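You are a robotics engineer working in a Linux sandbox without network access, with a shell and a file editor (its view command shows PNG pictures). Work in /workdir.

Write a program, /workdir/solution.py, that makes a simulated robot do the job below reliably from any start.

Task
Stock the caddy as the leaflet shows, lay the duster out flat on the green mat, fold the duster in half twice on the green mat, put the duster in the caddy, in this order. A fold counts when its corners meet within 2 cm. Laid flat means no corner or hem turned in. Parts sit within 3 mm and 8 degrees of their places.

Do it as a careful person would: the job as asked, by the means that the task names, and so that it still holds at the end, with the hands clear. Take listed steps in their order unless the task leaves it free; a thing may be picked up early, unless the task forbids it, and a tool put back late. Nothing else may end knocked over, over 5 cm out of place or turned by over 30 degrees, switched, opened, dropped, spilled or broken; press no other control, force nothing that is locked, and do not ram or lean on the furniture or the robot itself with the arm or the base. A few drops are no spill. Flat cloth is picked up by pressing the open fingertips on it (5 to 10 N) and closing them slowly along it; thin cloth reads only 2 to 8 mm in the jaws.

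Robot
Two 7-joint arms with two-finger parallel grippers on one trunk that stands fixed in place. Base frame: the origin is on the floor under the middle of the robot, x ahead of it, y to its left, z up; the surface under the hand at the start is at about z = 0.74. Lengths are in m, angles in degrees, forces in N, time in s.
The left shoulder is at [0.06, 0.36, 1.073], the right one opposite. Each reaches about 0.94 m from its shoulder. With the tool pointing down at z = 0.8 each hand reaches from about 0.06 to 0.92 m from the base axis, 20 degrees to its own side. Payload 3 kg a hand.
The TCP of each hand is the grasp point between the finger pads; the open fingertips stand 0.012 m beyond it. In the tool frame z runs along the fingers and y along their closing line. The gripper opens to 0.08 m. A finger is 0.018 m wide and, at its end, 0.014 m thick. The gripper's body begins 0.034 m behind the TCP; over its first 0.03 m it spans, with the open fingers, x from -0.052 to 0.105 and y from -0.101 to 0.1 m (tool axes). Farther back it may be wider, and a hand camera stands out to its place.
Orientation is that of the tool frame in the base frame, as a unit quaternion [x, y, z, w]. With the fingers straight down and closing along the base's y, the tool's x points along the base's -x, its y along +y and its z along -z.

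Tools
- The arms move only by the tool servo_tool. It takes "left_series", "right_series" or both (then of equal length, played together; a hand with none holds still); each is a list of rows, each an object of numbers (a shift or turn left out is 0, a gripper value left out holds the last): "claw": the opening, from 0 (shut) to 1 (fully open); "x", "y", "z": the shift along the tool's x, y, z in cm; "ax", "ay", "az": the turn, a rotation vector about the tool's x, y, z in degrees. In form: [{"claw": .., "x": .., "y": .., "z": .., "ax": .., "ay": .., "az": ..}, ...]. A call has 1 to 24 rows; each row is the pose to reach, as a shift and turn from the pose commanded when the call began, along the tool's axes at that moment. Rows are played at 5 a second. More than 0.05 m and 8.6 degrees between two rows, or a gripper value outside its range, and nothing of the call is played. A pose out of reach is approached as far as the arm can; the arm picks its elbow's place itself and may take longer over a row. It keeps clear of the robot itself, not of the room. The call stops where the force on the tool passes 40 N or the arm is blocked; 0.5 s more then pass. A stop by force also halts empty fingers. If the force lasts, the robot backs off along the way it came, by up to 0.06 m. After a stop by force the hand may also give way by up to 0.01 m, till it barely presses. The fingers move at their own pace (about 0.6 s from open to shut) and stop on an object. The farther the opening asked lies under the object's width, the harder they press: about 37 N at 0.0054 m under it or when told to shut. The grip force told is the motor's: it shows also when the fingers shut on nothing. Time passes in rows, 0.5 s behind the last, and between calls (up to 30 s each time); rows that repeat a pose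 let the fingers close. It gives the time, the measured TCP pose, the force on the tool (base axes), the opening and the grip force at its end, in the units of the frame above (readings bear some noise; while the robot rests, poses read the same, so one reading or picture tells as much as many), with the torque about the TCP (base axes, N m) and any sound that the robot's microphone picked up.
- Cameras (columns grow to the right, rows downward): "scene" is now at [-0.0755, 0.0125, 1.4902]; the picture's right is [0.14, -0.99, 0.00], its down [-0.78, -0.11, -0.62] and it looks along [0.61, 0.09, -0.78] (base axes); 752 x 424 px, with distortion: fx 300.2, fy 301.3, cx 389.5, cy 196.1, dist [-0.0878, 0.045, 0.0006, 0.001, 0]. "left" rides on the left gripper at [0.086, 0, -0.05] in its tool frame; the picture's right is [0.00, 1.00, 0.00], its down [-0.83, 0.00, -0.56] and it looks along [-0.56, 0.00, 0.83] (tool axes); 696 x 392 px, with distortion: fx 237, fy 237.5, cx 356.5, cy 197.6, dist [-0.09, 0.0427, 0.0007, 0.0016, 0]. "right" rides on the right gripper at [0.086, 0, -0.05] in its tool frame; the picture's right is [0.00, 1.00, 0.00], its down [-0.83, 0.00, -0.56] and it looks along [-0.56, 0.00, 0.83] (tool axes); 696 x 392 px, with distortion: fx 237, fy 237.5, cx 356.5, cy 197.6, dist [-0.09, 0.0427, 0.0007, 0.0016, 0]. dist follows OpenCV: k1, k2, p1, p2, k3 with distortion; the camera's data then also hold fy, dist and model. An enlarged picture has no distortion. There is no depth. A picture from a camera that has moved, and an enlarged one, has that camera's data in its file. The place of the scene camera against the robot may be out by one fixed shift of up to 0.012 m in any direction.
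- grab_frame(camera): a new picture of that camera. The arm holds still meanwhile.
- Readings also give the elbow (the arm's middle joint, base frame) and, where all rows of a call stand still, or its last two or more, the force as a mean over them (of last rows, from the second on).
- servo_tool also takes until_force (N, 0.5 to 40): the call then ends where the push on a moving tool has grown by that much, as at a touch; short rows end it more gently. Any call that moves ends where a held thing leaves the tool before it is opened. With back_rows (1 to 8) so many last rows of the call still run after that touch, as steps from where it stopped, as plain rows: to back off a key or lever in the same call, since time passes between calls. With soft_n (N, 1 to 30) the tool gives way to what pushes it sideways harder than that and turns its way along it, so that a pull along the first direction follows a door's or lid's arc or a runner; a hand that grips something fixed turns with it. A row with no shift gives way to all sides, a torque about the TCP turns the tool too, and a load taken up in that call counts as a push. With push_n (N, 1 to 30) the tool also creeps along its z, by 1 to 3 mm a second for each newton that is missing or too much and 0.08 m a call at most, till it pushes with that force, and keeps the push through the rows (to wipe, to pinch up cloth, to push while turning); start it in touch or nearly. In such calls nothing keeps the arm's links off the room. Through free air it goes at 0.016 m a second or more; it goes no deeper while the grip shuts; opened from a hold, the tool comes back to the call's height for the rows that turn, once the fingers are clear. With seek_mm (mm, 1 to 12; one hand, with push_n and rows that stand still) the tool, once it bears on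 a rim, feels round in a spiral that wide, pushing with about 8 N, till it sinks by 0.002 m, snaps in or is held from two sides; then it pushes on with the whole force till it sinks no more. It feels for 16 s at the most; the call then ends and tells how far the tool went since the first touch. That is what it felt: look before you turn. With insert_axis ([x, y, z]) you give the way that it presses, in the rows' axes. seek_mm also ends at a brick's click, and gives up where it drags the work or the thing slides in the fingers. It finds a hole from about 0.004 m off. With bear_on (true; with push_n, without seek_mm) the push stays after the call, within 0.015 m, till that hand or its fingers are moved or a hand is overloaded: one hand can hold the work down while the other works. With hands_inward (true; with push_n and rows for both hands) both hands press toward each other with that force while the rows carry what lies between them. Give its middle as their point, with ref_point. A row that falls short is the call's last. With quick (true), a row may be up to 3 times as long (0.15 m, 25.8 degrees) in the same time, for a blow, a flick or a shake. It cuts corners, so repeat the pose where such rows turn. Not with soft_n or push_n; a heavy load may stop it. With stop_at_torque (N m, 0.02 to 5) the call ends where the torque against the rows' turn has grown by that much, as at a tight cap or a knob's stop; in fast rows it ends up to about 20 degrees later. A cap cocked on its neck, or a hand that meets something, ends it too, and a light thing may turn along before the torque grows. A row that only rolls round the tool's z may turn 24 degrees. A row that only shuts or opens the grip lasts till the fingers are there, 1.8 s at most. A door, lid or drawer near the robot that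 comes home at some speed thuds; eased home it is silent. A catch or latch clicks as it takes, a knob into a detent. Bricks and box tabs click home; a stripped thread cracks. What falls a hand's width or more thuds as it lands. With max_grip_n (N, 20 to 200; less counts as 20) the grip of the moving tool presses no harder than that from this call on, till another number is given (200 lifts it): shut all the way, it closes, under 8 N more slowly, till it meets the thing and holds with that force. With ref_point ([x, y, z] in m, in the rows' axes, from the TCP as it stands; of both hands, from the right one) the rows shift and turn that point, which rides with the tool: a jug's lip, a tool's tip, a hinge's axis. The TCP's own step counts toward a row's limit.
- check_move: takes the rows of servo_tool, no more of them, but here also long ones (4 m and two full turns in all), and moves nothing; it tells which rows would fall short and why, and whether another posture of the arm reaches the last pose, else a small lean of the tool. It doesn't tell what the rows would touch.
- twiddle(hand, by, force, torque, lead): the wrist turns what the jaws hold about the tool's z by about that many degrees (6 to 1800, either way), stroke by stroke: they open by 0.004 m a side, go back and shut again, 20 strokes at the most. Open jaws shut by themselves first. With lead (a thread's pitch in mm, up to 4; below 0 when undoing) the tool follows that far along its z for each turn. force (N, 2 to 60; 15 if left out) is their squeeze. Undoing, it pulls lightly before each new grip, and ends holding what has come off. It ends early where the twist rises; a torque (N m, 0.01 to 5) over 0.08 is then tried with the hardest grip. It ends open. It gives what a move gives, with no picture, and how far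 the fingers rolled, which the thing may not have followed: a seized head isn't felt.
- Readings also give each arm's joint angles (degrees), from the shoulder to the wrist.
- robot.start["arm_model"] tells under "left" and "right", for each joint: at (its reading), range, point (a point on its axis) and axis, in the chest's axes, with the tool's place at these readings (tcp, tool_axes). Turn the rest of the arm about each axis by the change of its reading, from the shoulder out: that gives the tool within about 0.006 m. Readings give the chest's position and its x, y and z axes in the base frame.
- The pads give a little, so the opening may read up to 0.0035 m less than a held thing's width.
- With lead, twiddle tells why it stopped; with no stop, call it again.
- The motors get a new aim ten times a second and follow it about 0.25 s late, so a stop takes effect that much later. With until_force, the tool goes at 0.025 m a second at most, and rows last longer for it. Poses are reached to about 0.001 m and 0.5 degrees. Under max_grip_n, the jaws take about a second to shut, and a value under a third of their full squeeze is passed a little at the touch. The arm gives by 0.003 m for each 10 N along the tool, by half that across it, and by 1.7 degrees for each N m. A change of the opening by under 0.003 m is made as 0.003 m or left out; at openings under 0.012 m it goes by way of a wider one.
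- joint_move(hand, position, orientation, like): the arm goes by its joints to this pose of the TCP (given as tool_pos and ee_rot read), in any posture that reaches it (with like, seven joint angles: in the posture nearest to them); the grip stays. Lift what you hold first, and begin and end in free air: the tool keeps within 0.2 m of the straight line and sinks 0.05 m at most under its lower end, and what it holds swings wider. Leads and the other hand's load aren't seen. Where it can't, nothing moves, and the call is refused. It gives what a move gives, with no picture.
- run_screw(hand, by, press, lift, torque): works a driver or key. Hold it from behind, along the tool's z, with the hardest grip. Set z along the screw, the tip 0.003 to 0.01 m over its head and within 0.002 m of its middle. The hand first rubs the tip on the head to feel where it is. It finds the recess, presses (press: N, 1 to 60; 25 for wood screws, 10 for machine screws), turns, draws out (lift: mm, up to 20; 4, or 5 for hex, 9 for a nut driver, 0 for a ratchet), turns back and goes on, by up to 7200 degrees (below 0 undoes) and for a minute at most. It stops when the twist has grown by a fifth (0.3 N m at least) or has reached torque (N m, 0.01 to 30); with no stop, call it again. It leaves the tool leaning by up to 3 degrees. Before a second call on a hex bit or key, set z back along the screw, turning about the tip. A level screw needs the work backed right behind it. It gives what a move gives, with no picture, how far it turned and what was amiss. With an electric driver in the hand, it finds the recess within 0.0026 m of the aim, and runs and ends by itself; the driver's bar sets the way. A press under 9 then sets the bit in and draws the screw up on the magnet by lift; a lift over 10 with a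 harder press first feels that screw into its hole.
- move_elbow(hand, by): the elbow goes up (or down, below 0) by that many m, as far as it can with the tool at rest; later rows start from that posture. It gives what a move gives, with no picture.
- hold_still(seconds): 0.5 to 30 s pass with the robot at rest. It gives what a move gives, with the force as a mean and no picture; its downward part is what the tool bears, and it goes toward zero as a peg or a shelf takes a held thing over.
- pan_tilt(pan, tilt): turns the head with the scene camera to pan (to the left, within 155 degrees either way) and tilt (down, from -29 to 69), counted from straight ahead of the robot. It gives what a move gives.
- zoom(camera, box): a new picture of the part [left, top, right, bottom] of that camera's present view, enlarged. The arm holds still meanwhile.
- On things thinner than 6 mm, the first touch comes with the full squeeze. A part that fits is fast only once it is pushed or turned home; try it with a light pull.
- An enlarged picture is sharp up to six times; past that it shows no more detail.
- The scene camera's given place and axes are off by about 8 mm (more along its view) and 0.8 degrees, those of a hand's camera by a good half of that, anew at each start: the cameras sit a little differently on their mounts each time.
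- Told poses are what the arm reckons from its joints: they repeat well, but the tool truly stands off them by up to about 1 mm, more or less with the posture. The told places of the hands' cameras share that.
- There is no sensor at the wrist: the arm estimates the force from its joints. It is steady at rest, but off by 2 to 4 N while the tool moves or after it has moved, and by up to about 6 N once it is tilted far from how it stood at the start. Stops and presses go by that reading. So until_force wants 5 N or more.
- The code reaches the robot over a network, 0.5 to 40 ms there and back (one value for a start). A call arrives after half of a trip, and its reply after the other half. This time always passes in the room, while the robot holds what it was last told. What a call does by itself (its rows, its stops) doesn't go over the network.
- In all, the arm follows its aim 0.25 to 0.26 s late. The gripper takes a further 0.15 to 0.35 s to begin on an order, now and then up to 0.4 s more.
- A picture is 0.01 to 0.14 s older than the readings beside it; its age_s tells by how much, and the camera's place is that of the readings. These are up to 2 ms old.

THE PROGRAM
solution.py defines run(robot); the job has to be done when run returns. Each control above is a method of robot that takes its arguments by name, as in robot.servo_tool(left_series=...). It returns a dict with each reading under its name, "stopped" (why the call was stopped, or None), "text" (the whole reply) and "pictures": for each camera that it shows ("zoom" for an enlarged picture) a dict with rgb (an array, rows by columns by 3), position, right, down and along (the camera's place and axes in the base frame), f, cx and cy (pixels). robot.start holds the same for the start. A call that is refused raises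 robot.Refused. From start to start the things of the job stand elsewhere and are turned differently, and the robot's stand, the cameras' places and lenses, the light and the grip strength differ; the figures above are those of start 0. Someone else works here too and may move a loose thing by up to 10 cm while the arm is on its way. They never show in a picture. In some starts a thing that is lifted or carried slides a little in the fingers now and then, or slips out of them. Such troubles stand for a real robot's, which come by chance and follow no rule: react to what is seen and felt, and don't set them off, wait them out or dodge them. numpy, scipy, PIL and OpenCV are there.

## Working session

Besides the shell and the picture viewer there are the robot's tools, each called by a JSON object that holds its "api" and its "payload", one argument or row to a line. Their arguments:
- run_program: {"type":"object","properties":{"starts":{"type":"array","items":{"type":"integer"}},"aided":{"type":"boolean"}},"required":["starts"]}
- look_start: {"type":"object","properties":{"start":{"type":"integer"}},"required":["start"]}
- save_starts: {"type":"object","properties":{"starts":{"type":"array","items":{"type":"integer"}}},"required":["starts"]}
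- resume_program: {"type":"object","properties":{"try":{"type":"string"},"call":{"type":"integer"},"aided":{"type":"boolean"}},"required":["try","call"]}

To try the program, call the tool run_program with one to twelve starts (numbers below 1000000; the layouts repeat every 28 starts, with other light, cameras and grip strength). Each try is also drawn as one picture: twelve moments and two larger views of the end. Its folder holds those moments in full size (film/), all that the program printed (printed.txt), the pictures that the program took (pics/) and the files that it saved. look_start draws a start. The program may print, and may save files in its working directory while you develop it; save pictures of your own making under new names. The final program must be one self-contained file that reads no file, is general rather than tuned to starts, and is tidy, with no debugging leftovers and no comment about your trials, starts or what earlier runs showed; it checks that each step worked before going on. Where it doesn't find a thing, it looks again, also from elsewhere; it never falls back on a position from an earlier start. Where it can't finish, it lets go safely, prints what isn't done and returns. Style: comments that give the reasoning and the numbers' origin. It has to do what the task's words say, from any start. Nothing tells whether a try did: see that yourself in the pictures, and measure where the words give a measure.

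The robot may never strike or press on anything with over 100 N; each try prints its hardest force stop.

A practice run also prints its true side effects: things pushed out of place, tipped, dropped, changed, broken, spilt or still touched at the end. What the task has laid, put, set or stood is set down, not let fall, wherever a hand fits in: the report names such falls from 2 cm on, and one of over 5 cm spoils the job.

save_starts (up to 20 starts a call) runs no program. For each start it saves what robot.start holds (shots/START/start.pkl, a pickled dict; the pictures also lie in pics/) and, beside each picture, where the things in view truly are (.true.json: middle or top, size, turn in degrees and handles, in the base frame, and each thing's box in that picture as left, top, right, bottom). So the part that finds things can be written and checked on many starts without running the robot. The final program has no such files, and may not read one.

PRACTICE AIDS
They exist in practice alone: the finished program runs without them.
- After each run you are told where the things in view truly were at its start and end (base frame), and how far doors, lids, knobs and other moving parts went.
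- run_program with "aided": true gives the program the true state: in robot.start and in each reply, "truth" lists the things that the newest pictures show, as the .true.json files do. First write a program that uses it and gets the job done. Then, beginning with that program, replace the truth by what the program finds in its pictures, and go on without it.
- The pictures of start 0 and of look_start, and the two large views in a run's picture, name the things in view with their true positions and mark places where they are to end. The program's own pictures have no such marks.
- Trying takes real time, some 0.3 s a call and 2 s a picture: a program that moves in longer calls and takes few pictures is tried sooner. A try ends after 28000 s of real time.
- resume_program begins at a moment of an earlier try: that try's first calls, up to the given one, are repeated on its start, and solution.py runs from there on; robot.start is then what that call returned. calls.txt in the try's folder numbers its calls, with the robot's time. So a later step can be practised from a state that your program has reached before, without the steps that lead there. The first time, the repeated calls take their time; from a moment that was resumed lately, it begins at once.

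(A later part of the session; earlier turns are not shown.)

{"api": "run_program", "payload": {
  "starts": [73,74,89,91,92,97,28,31,34,37,39,55],
  "aided": true
}}

```text
start 73: the program ran to its end; ended at 1241 s after 529 calls; force stops 4, the hardest at 40 N; side effects: none; picture: runs/087_start73/film.png
truly, at the start (base frame, m): graphite tube middle [0.634, 0.431, 0.767], turned -75.0 degrees; brass slide middle [0.599, 0.496, 0.77], turned -172.0 degrees; fret oil bottle middle [0.379, 0.467, 0.777], turned -175.0 degrees; string wax stick middle [0.635, 0.378, 0.774], turned -55.0 degrees; guitar polish bottle middle [0.46, 0.51, 0.785], turned 27.0 degrees; soundhole humidifier middle [0.632, 0.33, 0.777], turned -86.0 degrees; duster middle [0.727, -0.053, 0.756], its own corners [[0.664, 0.008, 0.741], [0.636, -0.062, 0.752], [0.821, -0.047, 0.741], [0.771, 0.024, 0.744]], 27% lying open; green mat top [0.437, 0.017, 0.742], turned 90.0 degrees; caddy top [0.422, 0.323, 0.746], turned 90.0 degrees; caddy middle [0.447, 0.323, 0.755], turned -90.0 degrees; pickup cover middle [0.417, 0.668, 0.751], turned -90.0 degrees; burnt valve middle [0.585, -0.322, 0.829], turned -90.0 degrees; pole piece middle [0.547, 0.644, 0.76], turned -90.0 degrees; thumb nut middle [0.585, -0.36, 0.886], turned -90.0 degrees; retainer bar middle [0.585, -0.36, 0.874], turned -90.0 degrees; pole piece middle [0.597, 0.644, 0.76], turned -90.0 degrees
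truly, at the end (base frame, m): graphite tube middle [0.634, 0.431, 0.767], turned -75.0 degrees; brass slide middle [0.599, 0.496, 0.77], turned -172.0 degrees; fret oil bottle middle [0.379, 0.467, 0.777], turned -175.0 degrees; string wax stick middle [0.635, 0.378, 0.774], turned -55.0 degrees; guitar polish bottle middle [0.46, 0.51, 0.785], turned 27.0 degrees; soundhole humidifier middle [0.632, 0.33, 0.777], turned -86.0 degrees; duster middle [0.41, 0.334, 0.751], its own corners [[0.47, 0.271, 0.748], [0.469, 0.294, 0.748], [0.468, 0.272, 0.747], [0.472, 0.272, 0.748]], 25% lying open; green mat top [0.437, 0.017, 0.742], turned 90.0 degrees; caddy top [0.422, 0.323, 0.746], turned 90.0 degrees; black coil middle [0.389, 0.968, 0.746], turned -90.0 degrees; small pickup ring middle [0.487, -0.85, 0.757], turned 0.0 degrees; cream coil middle [0.445, 0.968, 0.746], turned -90.0 degrees; bar magnet middle [0.524, 0.936, 0.758], turned -90.0 degrees; parts board middle [0.567, -0.85, 0.749], turned -90.0 degrees; maple spacer middle [0.579, 0.818, 0.758], turned -90.0 degrees; base plate middle [0.589, 0.936, 0.762], turned -90.0 degrees
stocking failed: skipped

start 74: the program ran to its end; ended at 868 s after 377 calls; force stops 2, the hardest at 40 N; side effects: none; picture: runs/087_start74/film.png
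truly, at the start (base frame, m): graphite tube middle [0.581, 0.591, 0.767], turned -61.0 degrees; brass slide middle [0.402, 0.614, 0.77], turned 157.0 degrees; fret oil bottle middle [0.334, 0.585, 0.777], turned -121.0 degrees; string wax stick middle [0.473, 0.556, 0.774], turned -105.0 degrees; guitar polish bottle middle [0.651, 0.409, 0.785], turned -37.0 degrees; soundhole humidifier middle [0.634, 0.48, 0.777], turned -180.0 degrees; duster middle [0.709, 0.076, 0.756], its own corners [[0.634, 0.108, 0.741], [0.621, 0.023, 0.755], [0.793, 0.101, 0.741], [0.709, 0.161, 0.743]], 28% lying open; green mat top [0.437, 0.117, 0.742], turned 90.0 degrees; caddy top [0.422, 0.423, 0.746], turned 90.0 degrees; caddy middle [0.447, 0.423, 0.755], turned -90.0 degrees; burnt valve middle [0.585, -0.222, 0.829], turned -90.0 degrees; thumb nut middle [0.585, -0.26, 0.886], turned -90.0 degrees; retainer bar middle [0.585, -0.26, 0.874], turned -90.0 degrees; pickup cover middle [0.417, 0.768, 0.751], turned -90.0 degrees
truly, at the end (base frame, m): graphite tube middle [0.581, 0.591, 0.767], turned -61.0 degrees; brass slide middle [0.402, 0.614, 0.77], turned 157.0 degrees; fret oil bottle middle [0.315, 0.593, 0.753], turned -111.0 degrees; string wax stick middle [0.507, 0.555, 0.749], turned -92.0 degrees; guitar polish bottle middle [0.651, 0.409, 0.785], turned -37.0 degrees; soundhole humidifier middle [0.634, 0.48, 0.777], turned -180.0 degrees; duster middle [0.421, 0.441, 0.749], its own corners [[0.472, 0.375, 0.757], [0.469, 0.373, 0.748], [0.473, 0.371, 0.747], [0.471, 0.377, 0.747]], 26% lying open; green mat top [0.437, 0.117, 0.742], turned 90.0 degrees; caddy top [0.422, 0.423, 0.746], turned 90.0 degrees; pickup cover middle [0.417, 0.768, 0.751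], turned -90.0 degrees; small pickup ring middle [0.487, -0.75, 0.757], turned 0.0 degrees; maple spacer middle [0.579, 0.918, 0.758], turned -90.0 degrees; pickup parts board middle [0.567, 0.918, 0.747], turned -90.0 degrees; maple spacer middle [0.613, 0.918, 0.758], turned -90.0 degrees; base plate middle [0.589, 1.036, 0.762], turned -90.0 degrees; parts board middle [0.567, -0.75, 0.749], turned -90.0 degrees
stocking failed: skipped

start 89: the program ran to its end; ended at 981 s after 416 calls; force stops 0; side effects: none; picture: runs/087_start89/film.png
truly, at the start (base frame, m): graphite tube middle [0.637, 0.48, 0.767], turned -71.0 degrees; brass slide middle [0.49, 0.474, 0.77], turned -140.0 degrees; fret oil bottle middle [0.626, 0.355, 0.777], turned 111.0 degrees; string wax stick middle [0.275, 0.37, 0.774], turned 50.0 degrees; guitar polish bottle middle [0.411, 0.468, 0.785], turned -171.0 degrees; soundhole humidifier middle [0.637, 0.427, 0.777], turned -179.0 degrees; duster middle [0.684, -0.017, 0.754], its own corners [[0.626, 0.032, 0.741], [0.588, -0.039, 0.751], [0.789, -0.014, 0.741], [0.694, 0.076, 0.743]], 34% lying open; green mat top [0.437, 0.017, 0.742], turned 90.0 degrees; caddy top [0.422, 0.323, 0.746], turned 90.0 degrees; caddy middle [0.447, 0.323, 0.755], turned -90.0 degrees; thumb nut middle [0.585, -0.36, 0.886], turned -90.0 degrees; burnt valve middle [0.585, -0.322, 0.829], turned -90.0 degrees; retainer bar middle [0.585, -0.36, 0.874], turned -90.0 degrees; leaflet middle [0.793, 0.302, 0.873], turned -90.0 degrees; amplifier chassis middle [0.62, -0.36, 0.815], turned -90.0 degrees; burnt valve middle [0.585, -0.398, 0.829], turned -90.0 degrees
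truly, at the end (base frame, m): graphite tube middle [0.637, 0.48, 0.767], turned -71.0 degrees; brass slide middle [0.49, 0.474, 0.77], turned -140.0 degrees; fret oil bottle middle [0.626, 0.355, 0.777], turned 111.0 degrees; string wax stick middle [0.275, 0.37, 0.774], turned 50.0 degrees; guitar polish bottle middle [0.318, 0.477, 0.785], turned -169.0 degrees; soundhole humidifier middle [0.637, 0.427, 0.777], turned -179.0 degrees; duster middle [0.369, 0.339, 0.758], its own corners [[0.353, 0.252, 0.747], [0.341, 0.28, 0.747], [0.344, 0.285, 0.747], [0.346, 0.255, 0.748]], 22% lying open; green mat top [0.437, 0.017, 0.742], turned 90.0 degrees; caddy top [0.422, 0.323, 0.746], turned 90.0 degrees; black coil middle [0.389, 0.968, 0.746], turned -90.0 degrees; small pickup ring middle [0.487, -0.85, 0.757], turned 0.0 degrees; cream coil middle [0.445, 0.968, 0.746], turned -90.0 degrees; bar magnet middle [0.524, 0.936, 0.758], turned -90.0 degrees; parts board middle [0.567, -0.85, 0.749], turned -90.0 degrees; maple spacer middle [0.579, 0.818, 0.758], turned -90.0 degrees; base plate middle [0.589, 0.936, 0.762], turned -90.0 degrees
stocking failed: skipped

start 91: the program ran to its end; ended at 754 s after 327 calls; force stops 0; side effects: none; picture: runs/087_start91/film.png
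truly, at the start (base frame, m): graphite tube middle [0.416, 0.451, 0.767], turned 87.0 degrees; brass slide middle [0.343, 0.46, 0.77], turned 114.0 degrees; fret oil bottle middle [0.488, 0.495, 0.777], turned -86.0 degrees; string wax stick middle [0.54, 0.474, 0.774], turned 119.0 degrees; guitar polish bottle middle [0.399, 0.494, 0.785], turned -89.0 degrees; soundhole humidifier middle [0.616, 0.476, 0.777], turned -87.0 degrees; duster middle [0.778, -0.019, 0.756], its own corners [[0.716, 0.052, 0.743], [0.693, -0.016, 0.745], [0.875, -0.045, 0.741], [0.8, 0.076, 0.742]], 33% lying open; green mat top [0.487, 0.017, 0.742], turned 90.0 degrees; caddy top [0.472, 0.323, 0.746], turned 90.0 degrees; caddy middle [0.497, 0.323, 0.755], turned -90.0 degrees; burnt valve middle [0.635, -0.322, 0.829], turned -90.0 degrees; thumb nut middle [0.635, -0.36, 0.886], turned -90.0 degrees; retainer bar middle [0.635, -0.36, 0.874], turned -90.0 degrees; pickup cover middle [0.467, 0.668, 0.751], turned -90.0 degrees; leaflet middle [0.833, 0.287, 0.873], turned -89.0 degrees; burnt valve middle [0.635, -0.398, 0.829], turned -90.0 degrees
truly, at the end (base frame, m): graphite tube middle [0.416, 0.451, 0.767], turned 87.0 degrees; brass slide middle [0.343, 0.46, 0.77], turned 114.0 degrees; fret oil bottle middle [0.488, 0.495, 0.777], turned -86.0 degrees; string wax stick middle [0.54, 0.474, 0.774], turned 119.0 degrees; guitar polish bottle middle [0.399, 0.494, 0.785], turned -89.0 degrees; soundhole humidifier middle [0.616, 0.476, 0.777], turned -87.0 degrees; duster middle [0.476, 0.326, 0.75], its own corners [[0.523, 0.261, 0.759], [0.516, 0.251, 0.755], [0.521, 0.254, 0.748], [0.522, 0.26, 0.748]], 26% lying open; green mat top [0.487, 0.017, 0.742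], turned 90.0 degrees; caddy top [0.472, 0.323, 0.746], turned 90.0 degrees; black coil middle [0.439, 0.968, 0.746], turned -90.0 degrees; cream coil middle [0.495, 0.968, 0.746], turned -90.0 degrees; small pickup ring middle [0.537, -0.85, 0.757], turned 0.0 degrees; bar magnet middle [0.574, 0.936, 0.758], turned -90.0 degrees; pickup cover middle [0.467, 0.668, 0.751], turned -90.0 degrees; parts board middle [0.617, -0.85, 0.749], turned -90.0 degrees; maple spacer middle [0.629, 0.818, 0.758], turned -90.0 degrees
stocking failed: skipped

start 92: the program ran to its end; ended at 1081 s after 447 calls; force stops 4, the hardest at 40 N; side effects: none; picture: runs/087_start92/film.png
truly, at the start (base frame, m): graphite tube middle [0.351, 0.453, 0.767], turned 12.0 degrees; brass slide middle [0.376, 0.491, 0.77], turned -85.0 degrees; fret oil bottle middle [0.456, 0.49, 0.777], turned -96.0 degrees; string wax stick middle [0.606, 0.347, 0.774], turned 132.0 degrees; guitar polish bottle middle [0.315, 0.508, 0.785], turned 4.0 degrees; soundhole humidifier middle [0.547, 0.494, 0.777], turned 149.0 degrees; duster middle [0.753, -0.038, 0.756], its own corners [[0.696, 0.028, 0.741], [0.669, -0.048, 0.744], [0.854, -0.053, 0.741], [0.805, 0.043, 0.748]], 29% lying open; green mat top [0.437, 0.017, 0.742], turned 90.0 degrees; caddy top [0.422, 0.323, 0.746], turned 90.0 degrees; pickup cover middle [0.417, 0.668, 0.751], turned -90.0 degrees; pole piece middle [0.547, 0.644, 0.76], turned -90.0 degrees; caddy middle [0.447, 0.323, 0.755], turned -90.0 degrees; pole piece middle [0.547, 0.677, 0.76], turned -90.0 degrees; pole piece middle [0.597, 0.644, 0.76], turned -90.0 degrees; pole piece middle [0.547, 0.71, 0.76], turned -90.0 degrees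; pole piece middle [0.597, 0.677, 0.76], turned -90.0 degrees
truly, at the end (base frame, m): graphite tube middle [0.351, 0.453, 0.767], turned 12.0 degrees; brass slide middle [0.376, 0.491, 0.77], turned -85.0 degrees; fret oil bottle middle [0.456, 0.49, 0.777], turned -96.0 degrees; string wax stick middle [0.606, 0.347, 0.774], turned 132.0 degrees; guitar polish bottle middle [0.315, 0.508, 0.785], turned 4.0 degrees; soundhole humidifier middle [0.547, 0.494, 0.777], turned 149.0 degrees; duster middle [0.43, 0.037, 0.744], its own corners [[0.518, -0.116, 0.752], [0.293, -0.043, 0.745], [0.342, 0.189, 0.751], [0.58, 0.124, 0.754]], 97% lying open; green mat top [0.437, 0.017, 0.742], turned 90.0 degrees; caddy top [0.422, 0.323, 0.746], turned 90.0 degrees; black coil middle [0.389, 0.968, 0.746], turned -90.0 degrees; small pickup ring middle [0.487, -0.85, 0.757], turned 0.0 degrees; cream coil middle [0.445, 0.968, 0.746], turned -90.0 degrees; bar magnet middle [0.524, 0.936, 0.758], turned -90.0 degrees; parts board middle [0.567, -0.85, 0.749], turned -90.0 degrees; maple spacer middle [0.579, 0.818, 0.758], turned -90.0 degrees; base plate middle [0.589, 0.936, 0.762], turned -90.0 degrees
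stocking failed: skipped
Not done: the duster isn't folded and put away, because time cap.

start 97: the program ran to its end; ended at 1096 s after 449 calls; force stops 0; side effects: none; picture: runs/087_start97/film.png
truly, at the start (base frame, m): graphite tube middle [0.62, 0.398, 0.767], turned -151.0 degrees; brass slide middle [0.282, 0.498, 0.77], turned -144.0 degrees; fret oil bottle middle [0.491, 0.566, 0.777], turned 38.0 degrees; string wax stick middle [0.618, 0.486, 0.774], turned 5.0 degrees; guitar polish bottle middle [0.328, 0.604, 0.785], turned -71.0 degrees; soundhole humidifier middle [0.392, 0.582, 0.777], turned -158.0 degrees; duster middle [0.726, 0.054, 0.756], its own corners [[0.634, 0.076, 0.741], [0.658, 0.003, 0.742], [0.827, 0.077, 0.741], [0.729, 0.144, 0.749]], 28% lying open; green mat top [0.437, 0.117, 0.742], turned 90.0 degrees; caddy top [0.422, 0.423, 0.746], turned 90.0 degrees; caddy middle [0.447, 0.423, 0.755], turned -90.0 degrees; pickup cover middle [0.417, 0.768, 0.751], turned -90.0 degrees; pole piece middle [0.547, 0.744, 0.76], turned -90.0 degrees; pole piece middle [0.547, 0.777, 0.76], turned -90.0 degrees; pole piece middle [0.597, 0.744, 0.76], turned -90.0 degrees; burnt valve middle [0.585, -0.222, 0.829], turned -90.0 degrees; pole piece middle [0.597, 0.777, 0.76], turned -90.0 degrees
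truly, at the end (base frame, m): graphite tube middle [0.62, 0.398, 0.767], turned -151.0 degrees; brass slide middle [0.282, 0.498, 0.77], turned -144.0 degrees; fret oil bottle middle [0.491, 0.566, 0.777], turned 38.0 degrees; string wax stick middle [0.618, 0.486, 0.774], turned 5.0 degrees; guitar polish bottle middle [0.328, 0.604, 0.785], turned -71.0 degrees; soundhole humidifier middle [0.392, 0.582, 0.777], turned -158.0 degrees; duster middle [0.453, 0.135, 0.744], its own corners [[0.565, 0.009, 0.756], [0.358, 0.045, 0.748], [0.329, 0.262, 0.743], [0.572, 0.248, 0.743]], 96% lying open; green mat top [0.437, 0.117, 0.742], turned 90.0 degrees; caddy top [0.422, 0.423, 0.746], turned 90.0 degrees; pickup cover middle [0.417, 0.768, 0.751], turned -90.0 degrees; pole piece middle [0.547, 0.843, 0.76], turned -90.0 degrees; small pickup ring middle [0.487, -0.75, 0.757], turned 0.0 degrees; pole piece middle [0.547, 0.81, 0.76], turned -90.0 degrees; maple spacer middle [0.579, 0.918, 0.758], turned -90.0 degrees; pole piece middle [0.547, 0.777, 0.76], turned -90.0 degrees; pickup parts board middle [0.567, 0.918, 0.747], turned -90.0 degrees
stocking failed: skipped
Not done: the duster isn't folded and put away, because time cap.

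start 28: the program ran to its end; ended at 776 s after 342 calls; force stops 0; side effects: none; picture: runs/087_start28/film.png
truly, at the start (base frame, m): graphite tube middle [0.495, 0.455, 0.767], turned -4.0 degrees; brass slide middle [0.367, 0.49, 0.77], turned 4.0 degrees; fret oil bottle middle [0.646, 0.491, 0.777], turned -171.0 degrees; string wax stick middle [0.29, 0.421, 0.774], turned -73.0 degrees; guitar polish bottle middle [0.616, 0.416, 0.785], turned 46.0 degrees; soundhole humidifier middle [0.541, 0.492, 0.777], turned 73.0 degrees; duster middle [0.69, -0.06, 0.756], its own corners [[0.599, -0.012, 0.75], [0.599, -0.071, 0.744], [0.789, -0.057, 0.741], [0.726, 0.032, 0.745]], 31% lying open; green mat top [0.437, 0.017, 0.742], turned 90.0 degrees; caddy top [0.422, 0.323, 0.746], turned 90.0 degrees; pole piece middle [0.547, 0.644, 0.76], turned -90.0 degrees; caddy middle [0.447, 0.323, 0.755], turned -90.0 degrees; pole piece middle [0.597, 0.644, 0.76], turned -90.0 degrees; pickup cover middle [0.417, 0.668, 0.751], turned -90.0 degrees; pole piece middle [0.547, 0.677, 0.76], turned -90.0 degrees; pole piece middle [0.597, 0.677, 0.76], turned -90.0 degrees; burnt valve middle [0.585, -0.322, 0.829], turned -90.0 degrees
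truly, at the end (base frame, m): graphite tube middle [0.495, 0.455, 0.767], turned -4.0 degrees; brass slide middle [0.367, 0.49, 0.77], turned 4.0 degrees; fret oil bottle middle [0.646, 0.491, 0.777], turned -171.0 degrees; string wax stick middle [0.29, 0.421, 0.774], turned -73.0 degrees; guitar polish bottle middle [0.616, 0.416, 0.785], turned 46.0 degrees; soundhole humidifier middle [0.541, 0.492, 0.777], turned 73.0 degrees; duster middle [0.405, 0.341, 0.75], its own corners [[0.347, 0.282, 0.757], [0.348, 0.275, 0.754], [0.346, 0.29, 0.749], [0.345, 0.289, 0.753]], 25% lying open; green mat top [0.437, 0.017, 0.742], turned 90.0 degrees; caddy top [0.422, 0.323, 0.746], turned 90.0 degrees; black coil middle [0.389, 0.968, 0.746], turned -90.0 degrees; small pickup ring middle [0.487, -0.85, 0.757], turned 0.0 degrees; cream coil middle [0.445, 0.968, 0.746], turned -90.0 degrees; bar magnet middle [0.524, 0.936, 0.758], turned -90.0 degrees; parts board middle [0.567, -0.85, 0.749], turned -90.0 degrees; maple spacer middle [0.579, 0.818, 0.758], turned -90.0 degrees; base plate middle [0.589, 0.936, 0.762], turned -90.0 degrees
stocking failed: skipped

start 31: the program ran to its end; ended at 820 s after 343 calls; force stops 1, the hardest at 40 N; side effects: none; picture: runs/087_start31/film.png
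truly, at the start (base frame, m): graphite tube middle [0.574, 0.564, 0.767], turned 92.0 degrees; brass slide middle [0.293, 0.61, 0.77], turned -137.0 degrees; fret oil bottle middle [0.657, 0.544, 0.777], turned 169.0 degrees; string wax stick middle [0.637, 0.613, 0.774], turned -113.0 degrees; guitar polish bottle middle [0.628, 0.478, 0.785], turned -66.0 degrees; soundhole humidifier middle [0.492, 0.576, 0.777], turned 9.0 degrees; duster middle [0.708, 0.075, 0.754], its own corners [[0.655, 0.1, 0.741], [0.63, 0.028, 0.741], [0.818, 0.053, 0.741], [0.767, 0.169, 0.743]], 32% lying open; green mat top [0.437, 0.117, 0.742], turned 90.0 degrees; caddy top [0.422, 0.423, 0.746], turned 90.0 degrees; caddy middle [0.447, 0.423, 0.755], turned -90.0 degrees; thumb nut middle [0.585, -0.26, 0.886], turned -90.0 degrees; burnt valve middle [0.585, -0.222, 0.829], turned -90.0 degrees; retainer bar middle [0.585, -0.26, 0.874], turned -90.0 degrees; burnt valve middle [0.585, -0.298, 0.829], turned -90.0 degrees; pickup cover middle [0.417, 0.768, 0.751], turned -90.0 degrees
truly, at the end (base frame, m): graphite tube middle [0.574, 0.564, 0.767], turned 92.0 degrees; brass slide middle [0.293, 0.61, 0.77], turned -137.0 degrees; fret oil bottle middle [0.657, 0.544, 0.777], turned 169.0 degrees; string wax stick middle [0.637, 0.613, 0.774], turned -113.0 degrees; guitar polish bottle middle [0.628, 0.478, 0.785], turned -66.0 degrees; soundhole humidifier middle [0.492, 0.576, 0.777], turned 9.0 degrees; duster middle [0.373, 0.433, 0.755], its own corners [[0.355, 0.354, 0.747], [0.355, 0.357, 0.746], [0.344, 0.364, 0.747], [0.359, 0.352, 0.748]], 21% lying open; green mat top [0.437, 0.117, 0.742], turned 90.0 degrees; caddy top [0.422, 0.423, 0.746], turned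 90.0 degrees; pickup cover middle [0.417, 0.768, 0.751], turned -90.0 degrees; small pickup ring middle [0.487, -0.75, 0.757], turned 0.0 degrees; maple spacer middle [0.579, 0.918, 0.758], turned -90.0 degrees; pickup parts board middle [0.567, 0.918, 0.747], turned -90.0 degrees; maple spacer middle [0.613, 0.918, 0.758], turned -90.0 degrees; parts board middle [0.567, -0.75, 0.749], turned -90.0 degrees; base plate middle [0.589, 1.036, 0.762], turned -90.0 degrees
stocking failed: skipped

start 34: the program ran to its end; ended at 871 s after 376 calls; force stops 1, the hardest at 40 N; side effects: none; picture: runs/087_start34/film.png
truly, at the start (base frame, m): graphite tube middle [0.62, 0.376, 0.767], turned -152.0 degrees; brass slide middle [0.356, 0.464, 0.77], turned -155.0 degrees; fret oil bottle middle [0.656, 0.5, 0.777], turned -155.0 degrees; string wax stick middle [0.614, 0.291, 0.774], turned 169.0 degrees; guitar polish bottle middle [0.421, 0.477, 0.785], turned 12.0 degrees; soundhole humidifier middle [0.654, 0.447, 0.777], turned 18.0 degrees; duster middle [0.758, -0.008, 0.756], its own corners [[0.698, 0.046, 0.741], [0.677, -0.02, 0.748], [0.875, -0.083, 0.741], [0.773, 0.089, 0.744]], 32% lying open; green mat top [0.437, 0.017, 0.742], turned 90.0 degrees; caddy top [0.422, 0.323, 0.746], turned 90.0 degrees; pole piece middle [0.547, 0.644, 0.76], turned -90.0 degrees; pickup cover middle [0.417, 0.668, 0.751], turned -90.0 degrees; pole piece middle [0.547, 0.677, 0.76], turned -90.0 degrees; pole piece middle [0.597, 0.644, 0.76], turned -90.0 degrees; caddy middle [0.447, 0.323, 0.755], turned -90.0 degrees; pole piece middle [0.597, 0.677, 0.76], turned -90.0 degrees; pole piece middle [0.547, 0.71, 0.76], turned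 -90.0 degrees
truly, at the end (base frame, m): graphite tube middle [0.62, 0.376, 0.767], turned -152.0 degrees; brass slide middle [0.356, 0.464, 0.77], turned -155.0 degrees; fret oil bottle middle [0.656, 0.5, 0.777], turned -155.0 degrees; string wax stick middle [0.614, 0.291, 0.774], turned 169.0 degrees; guitar polish bottle middle [0.42, 0.477, 0.785], turned 12.0 degrees; soundhole humidifier middle [0.654, 0.447, 0.777], turned 18.0 degrees; duster middle [0.408, 0.331, 0.749], its own corners [[0.469, 0.268, 0.751], [0.466, 0.27, 0.747], [0.469, 0.273, 0.755], [0.466, 0.27, 0.757]], 27% lying open; green mat top [0.437, 0.017, 0.742], turned 90.0 degrees; caddy top [0.422, 0.323, 0.746], turned 90.0 degrees; black coil middle [0.389, 0.968, 0.746], turned -90.0 degrees; cream coil middle [0.445, 0.968, 0.746], turned -90.0 degrees; small pickup ring middle [0.487, -0.85, 0.757], turned 0.0 degrees; bar magnet middle [0.524, 0.936, 0.758], turned -90.0 degrees; maple spacer middle [0.579, 0.818, 0.758], turned -90.0 degrees; parts board middle [0.567, -0.85, 0.749], turned -90.0 degrees; base plate middle [0.589, 0.936, 0.762], turned -90.0 degrees
stocking failed: skipped

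start 37: the program ran to its end; ended at 1091 s after 458 calls; force stops 2, the hardest at 40 N; side effects: none; picture: runs/087_start37/film.png
truly, at the start (base frame, m): graphite tube middle [0.325, 0.473, 0.767], turned -47.0 degrees; brass slide middle [0.285, 0.327, 0.77], turned 140.0 degrees; fret oil bottle middle [0.392, 0.514, 0.777], turned -164.0 degrees; string wax stick middle [0.55, 0.465, 0.774], turned -121.0 degrees; guitar polish bottle middle [0.604, 0.499, 0.785], turned -97.0 degrees; soundhole humidifier middle [0.627, 0.339, 0.777], turned -127.0 degrees; duster middle [0.694, 0.009, 0.755], its own corners [[0.612, 0.079, 0.755], [0.611, 0.016, 0.746], [0.778, -0.025, 0.741], [0.695, 0.1, 0.749]], 33% lying open; green mat top [0.437, 0.017, 0.742], turned 90.0 degrees; caddy top [0.422, 0.323, 0.746], turned 90.0 degrees; caddy middle [0.447, 0.323, 0.755], turned -90.0 degrees; leaflet middle [0.788, 0.31, 0.873], turned -90.0 degrees; pole piece middle [0.547, 0.644, 0.76], turned -90.0 degrees; pickup cover middle [0.417, 0.668, 0.751], turned -90.0 degrees; burnt valve middle [0.585, -0.322, 0.829], turned -90.0 degrees; pole piece middle [0.597, 0.644, 0.76], turned -90.0 degrees; pole piece middle [0.547, 0.677, 0.76], turned -90.0 degrees
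truly, at the end (base frame, m): graphite tube middle [0.325, 0.473, 0.767], turned -47.0 degrees; brass slide middle [0.285, 0.327, 0.77], turned 140.0 degrees; fret oil bottle middle [0.392, 0.514, 0.777], turned -164.0 degrees; string wax stick middle [0.55, 0.465, 0.774], turned -121.0 degrees; guitar polish bottle middle [0.604, 0.499, 0.785], turned -97.0 degrees; soundhole humidifier middle [0.627, 0.339, 0.777], turned -127.0 degrees; duster middle [0.364, 0.034, 0.742], its own corners [[0.52, 0.119, 0.743], [0.449, -0.121, 0.747], [0.249, -0.043, 0.7], [0.278, 0.18, 0.753]], 96% lying open; green mat top [0.437, 0.017, 0.742], turned 90.0 degrees; caddy top [0.422, 0.323, 0.746], turned 90.0 degrees; small pickup ring middle [0.487, -0.85, 0.757], turned 0.0 degrees; bar magnet middle [0.524, 0.936, 0.758], turned -90.0 degrees; parts board middle [0.567, -0.85, 0.749], turned -90.0 degrees; maple spacer middle [0.579, 0.818, 0.758], turned -90.0 degrees; base plate middle [0.589, 0.936, 0.762], turned -90.0 degrees; pole piece middle [0.547, 0.743, 0.76], turned -90.0 degrees; pickup parts board middle [0.567, 0.818, 0.747], turned -90.0 degrees
stocking failed: skipped
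Not done: the duster isn't folded and put away, because time cap.

start 39: the program ran to its end; ended at 960 s after 412 calls; force stops 1, the hardest at 40 N; side effects: none; picture: runs/087_start39/film.png
truly, at the start (base frame, m): graphite tube middle [0.457, 0.592, 0.767], turned 80.0 degrees; brass slide middle [0.348, 0.562, 0.77], turned -138.0 degrees; fret oil bottle middle [0.286, 0.496, 0.777], turned 31.0 degrees; string wax stick middle [0.522, 0.576, 0.774], turned 78.0 degrees; guitar polish bottle middle [0.612, 0.502, 0.785], turned 2.0 degrees; soundhole humidifier middle [0.592, 0.591, 0.777], turned 84.0 degrees; duster middle [0.734, 0.07, 0.756], its own corners [[0.685, 0.096, 0.741], [0.635, 0.05, 0.753], [0.829, 0.048, 0.743], [0.755, 0.165, 0.742]], 34% lying open; green mat top [0.437, 0.117, 0.742], turned 90.0 degrees; caddy top [0.422, 0.423, 0.746], turned 90.0 degrees; burnt valve middle [0.585, -0.222, 0.829], turned -90.0 degrees; thumb nut middle [0.585, -0.26, 0.886], turned -90.0 degrees; retainer bar middle [0.585, -0.26, 0.874], turned -90.0 degrees; burnt valve middle [0.585, -0.298, 0.829], turned -90.0 degrees; amplifier chassis middle [0.62, -0.26, 0.815], turned -90.0 degrees; pickup cover middle [0.417, 0.768, 0.751], turned -90.0 degrees
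truly, at the end (base frame, m): graphite tube middle [0.457, 0.592, 0.767], turned 80.0 degrees; brass slide middle [0.348, 0.562, 0.77], turned -138.0 degrees; fret oil bottle middle [0.286, 0.496, 0.777], turned 31.0 degrees; string wax stick middle [0.522, 0.576, 0.774], turned 78.0 degrees; guitar polish bottle middle [0.612, 0.502, 0.785], turned 2.0 degrees; soundhole humidifier middle [0.592, 0.591, 0.777], turned 84.0 degrees; duster middle [0.417, 0.071, 0.747], its own corners [[0.426, -0.019, 0.746], [0.405, -0.022, 0.751], [0.403, -0.022, 0.744], [0.389, 0.041, 0.759]], 30% lying open; green mat top [0.437, 0.117, 0.742], turned 90.0 degrees; caddy top [0.422, 0.423, 0.746], turned 90.0 degrees; pickup cover middle [0.417, 0.768, 0.751], turned -90.0 degrees; small pickup ring middle [0.487, -0.75, 0.757], turned 0.0 degrees; maple spacer middle [0.579, 0.918, 0.758], turned -90.0 degrees; pickup parts board middle [0.567, 0.918, 0.747], turned -90.0 degrees; maple spacer middle [0.613, 0.918, 0.758], turned -90.0 degrees; base plate middle [0.589, 1.036, 0.762], turned -90.0 degrees; parts board middle [0.567, -0.75, 0.749], turned -90.0 degrees
stocking failed: skipped
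Not done: the duster isn't folded and put away, because time cap.

start 55: the program ran to its end; ended at 1441 s after 606 calls; force stops 2, the hardest at 40 N; side effects: none; picture: runs/087_start55/film.png
truly, at the start (base frame, m): graphite tube middle [0.285, 0.278, 0.767], turned -123.0 degrees; brass slide middle [0.393, 0.47, 0.77], turned -149.0 degrees; fret oil bottle middle [0.481, 0.466, 0.777], turned -9.0 degrees; string wax stick middle [0.646, 0.408, 0.774], turned 124.0 degrees; guitar polish bottle middle [0.552, 0.5, 0.785], turned -115.0 degrees; soundhole humidifier middle [0.631, 0.493, 0.777], turned 35.0 degrees; duster middle [0.691, -0.017, 0.755], its own corners [[0.642, 0.038, 0.741], [0.604, -0.038, 0.751], [0.793, -0.01, 0.742], [0.69, 0.078, 0.743]], 31% lying open; green mat top [0.437, 0.017, 0.742], turned 90.0 degrees; caddy top [0.422, 0.323, 0.746], turned 90.0 degrees; pole piece middle [0.547, 0.644, 0.76], turned -90.0 degrees; pickup cover middle [0.417, 0.668, 0.751], turned -90.0 degrees; caddy middle [0.447, 0.323, 0.755], turned -90.0 degrees; pole piece middle [0.547, 0.677, 0.76], turned -90.0 degrees; pole piece middle [0.597, 0.644, 0.76], turned -90.0 degrees; thumb nut middle [0.585, -0.36, 0.886], turned -90.0 degrees; burnt valve middle [0.585, -0.322, 0.829], turned -90.0 degrees
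truly, at the end (base frame, m): graphite tube middle [0.285, 0.278, 0.767], turned -123.0 degrees; brass slide middle [0.393, 0.47, 0.77], turned -149.0 degrees; fret oil bottle middle [0.481, 0.466, 0.777], turned -9.0 degrees; string wax stick middle [0.646, 0.408, 0.774], turned 124.0 degrees; guitar polish bottle middle [0.552, 0.5, 0.785], turned -115.0 degrees; soundhole humidifier middle [0.631, 0.493, 0.777], turned 35.0 degrees; duster middle [0.402, 0.329, 0.749], its own corners [[0.34, 0.272, 0.747], [0.34, 0.276, 0.757], [0.34, 0.265, 0.752], [0.341, 0.272, 0.747]], 27% lying open; green mat top [0.437, 0.017, 0.742], turned 90.0 degrees; caddy top [0.422, 0.323, 0.746], turned 90.0 degrees; black coil middle [0.389, 0.968, 0.746], turned -90.0 degrees; small pickup ring middle [0.487, -0.85, 0.757], turned 0.0 degrees; cream coil middle [0.445, 0.968, 0.746], turned -90.0 degrees; bar magnet middle [0.524, 0.936, 0.758], turned -90.0 degrees; parts board middle [0.567, -0.85, 0.749], turned -90.0 degrees; maple spacer middle [0.579, 0.818, 0.758], turned -90.0 degrees; base plate middle [0.589, 0.936, 0.762], turned -90.0 degrees
stocking failed: skipped
```

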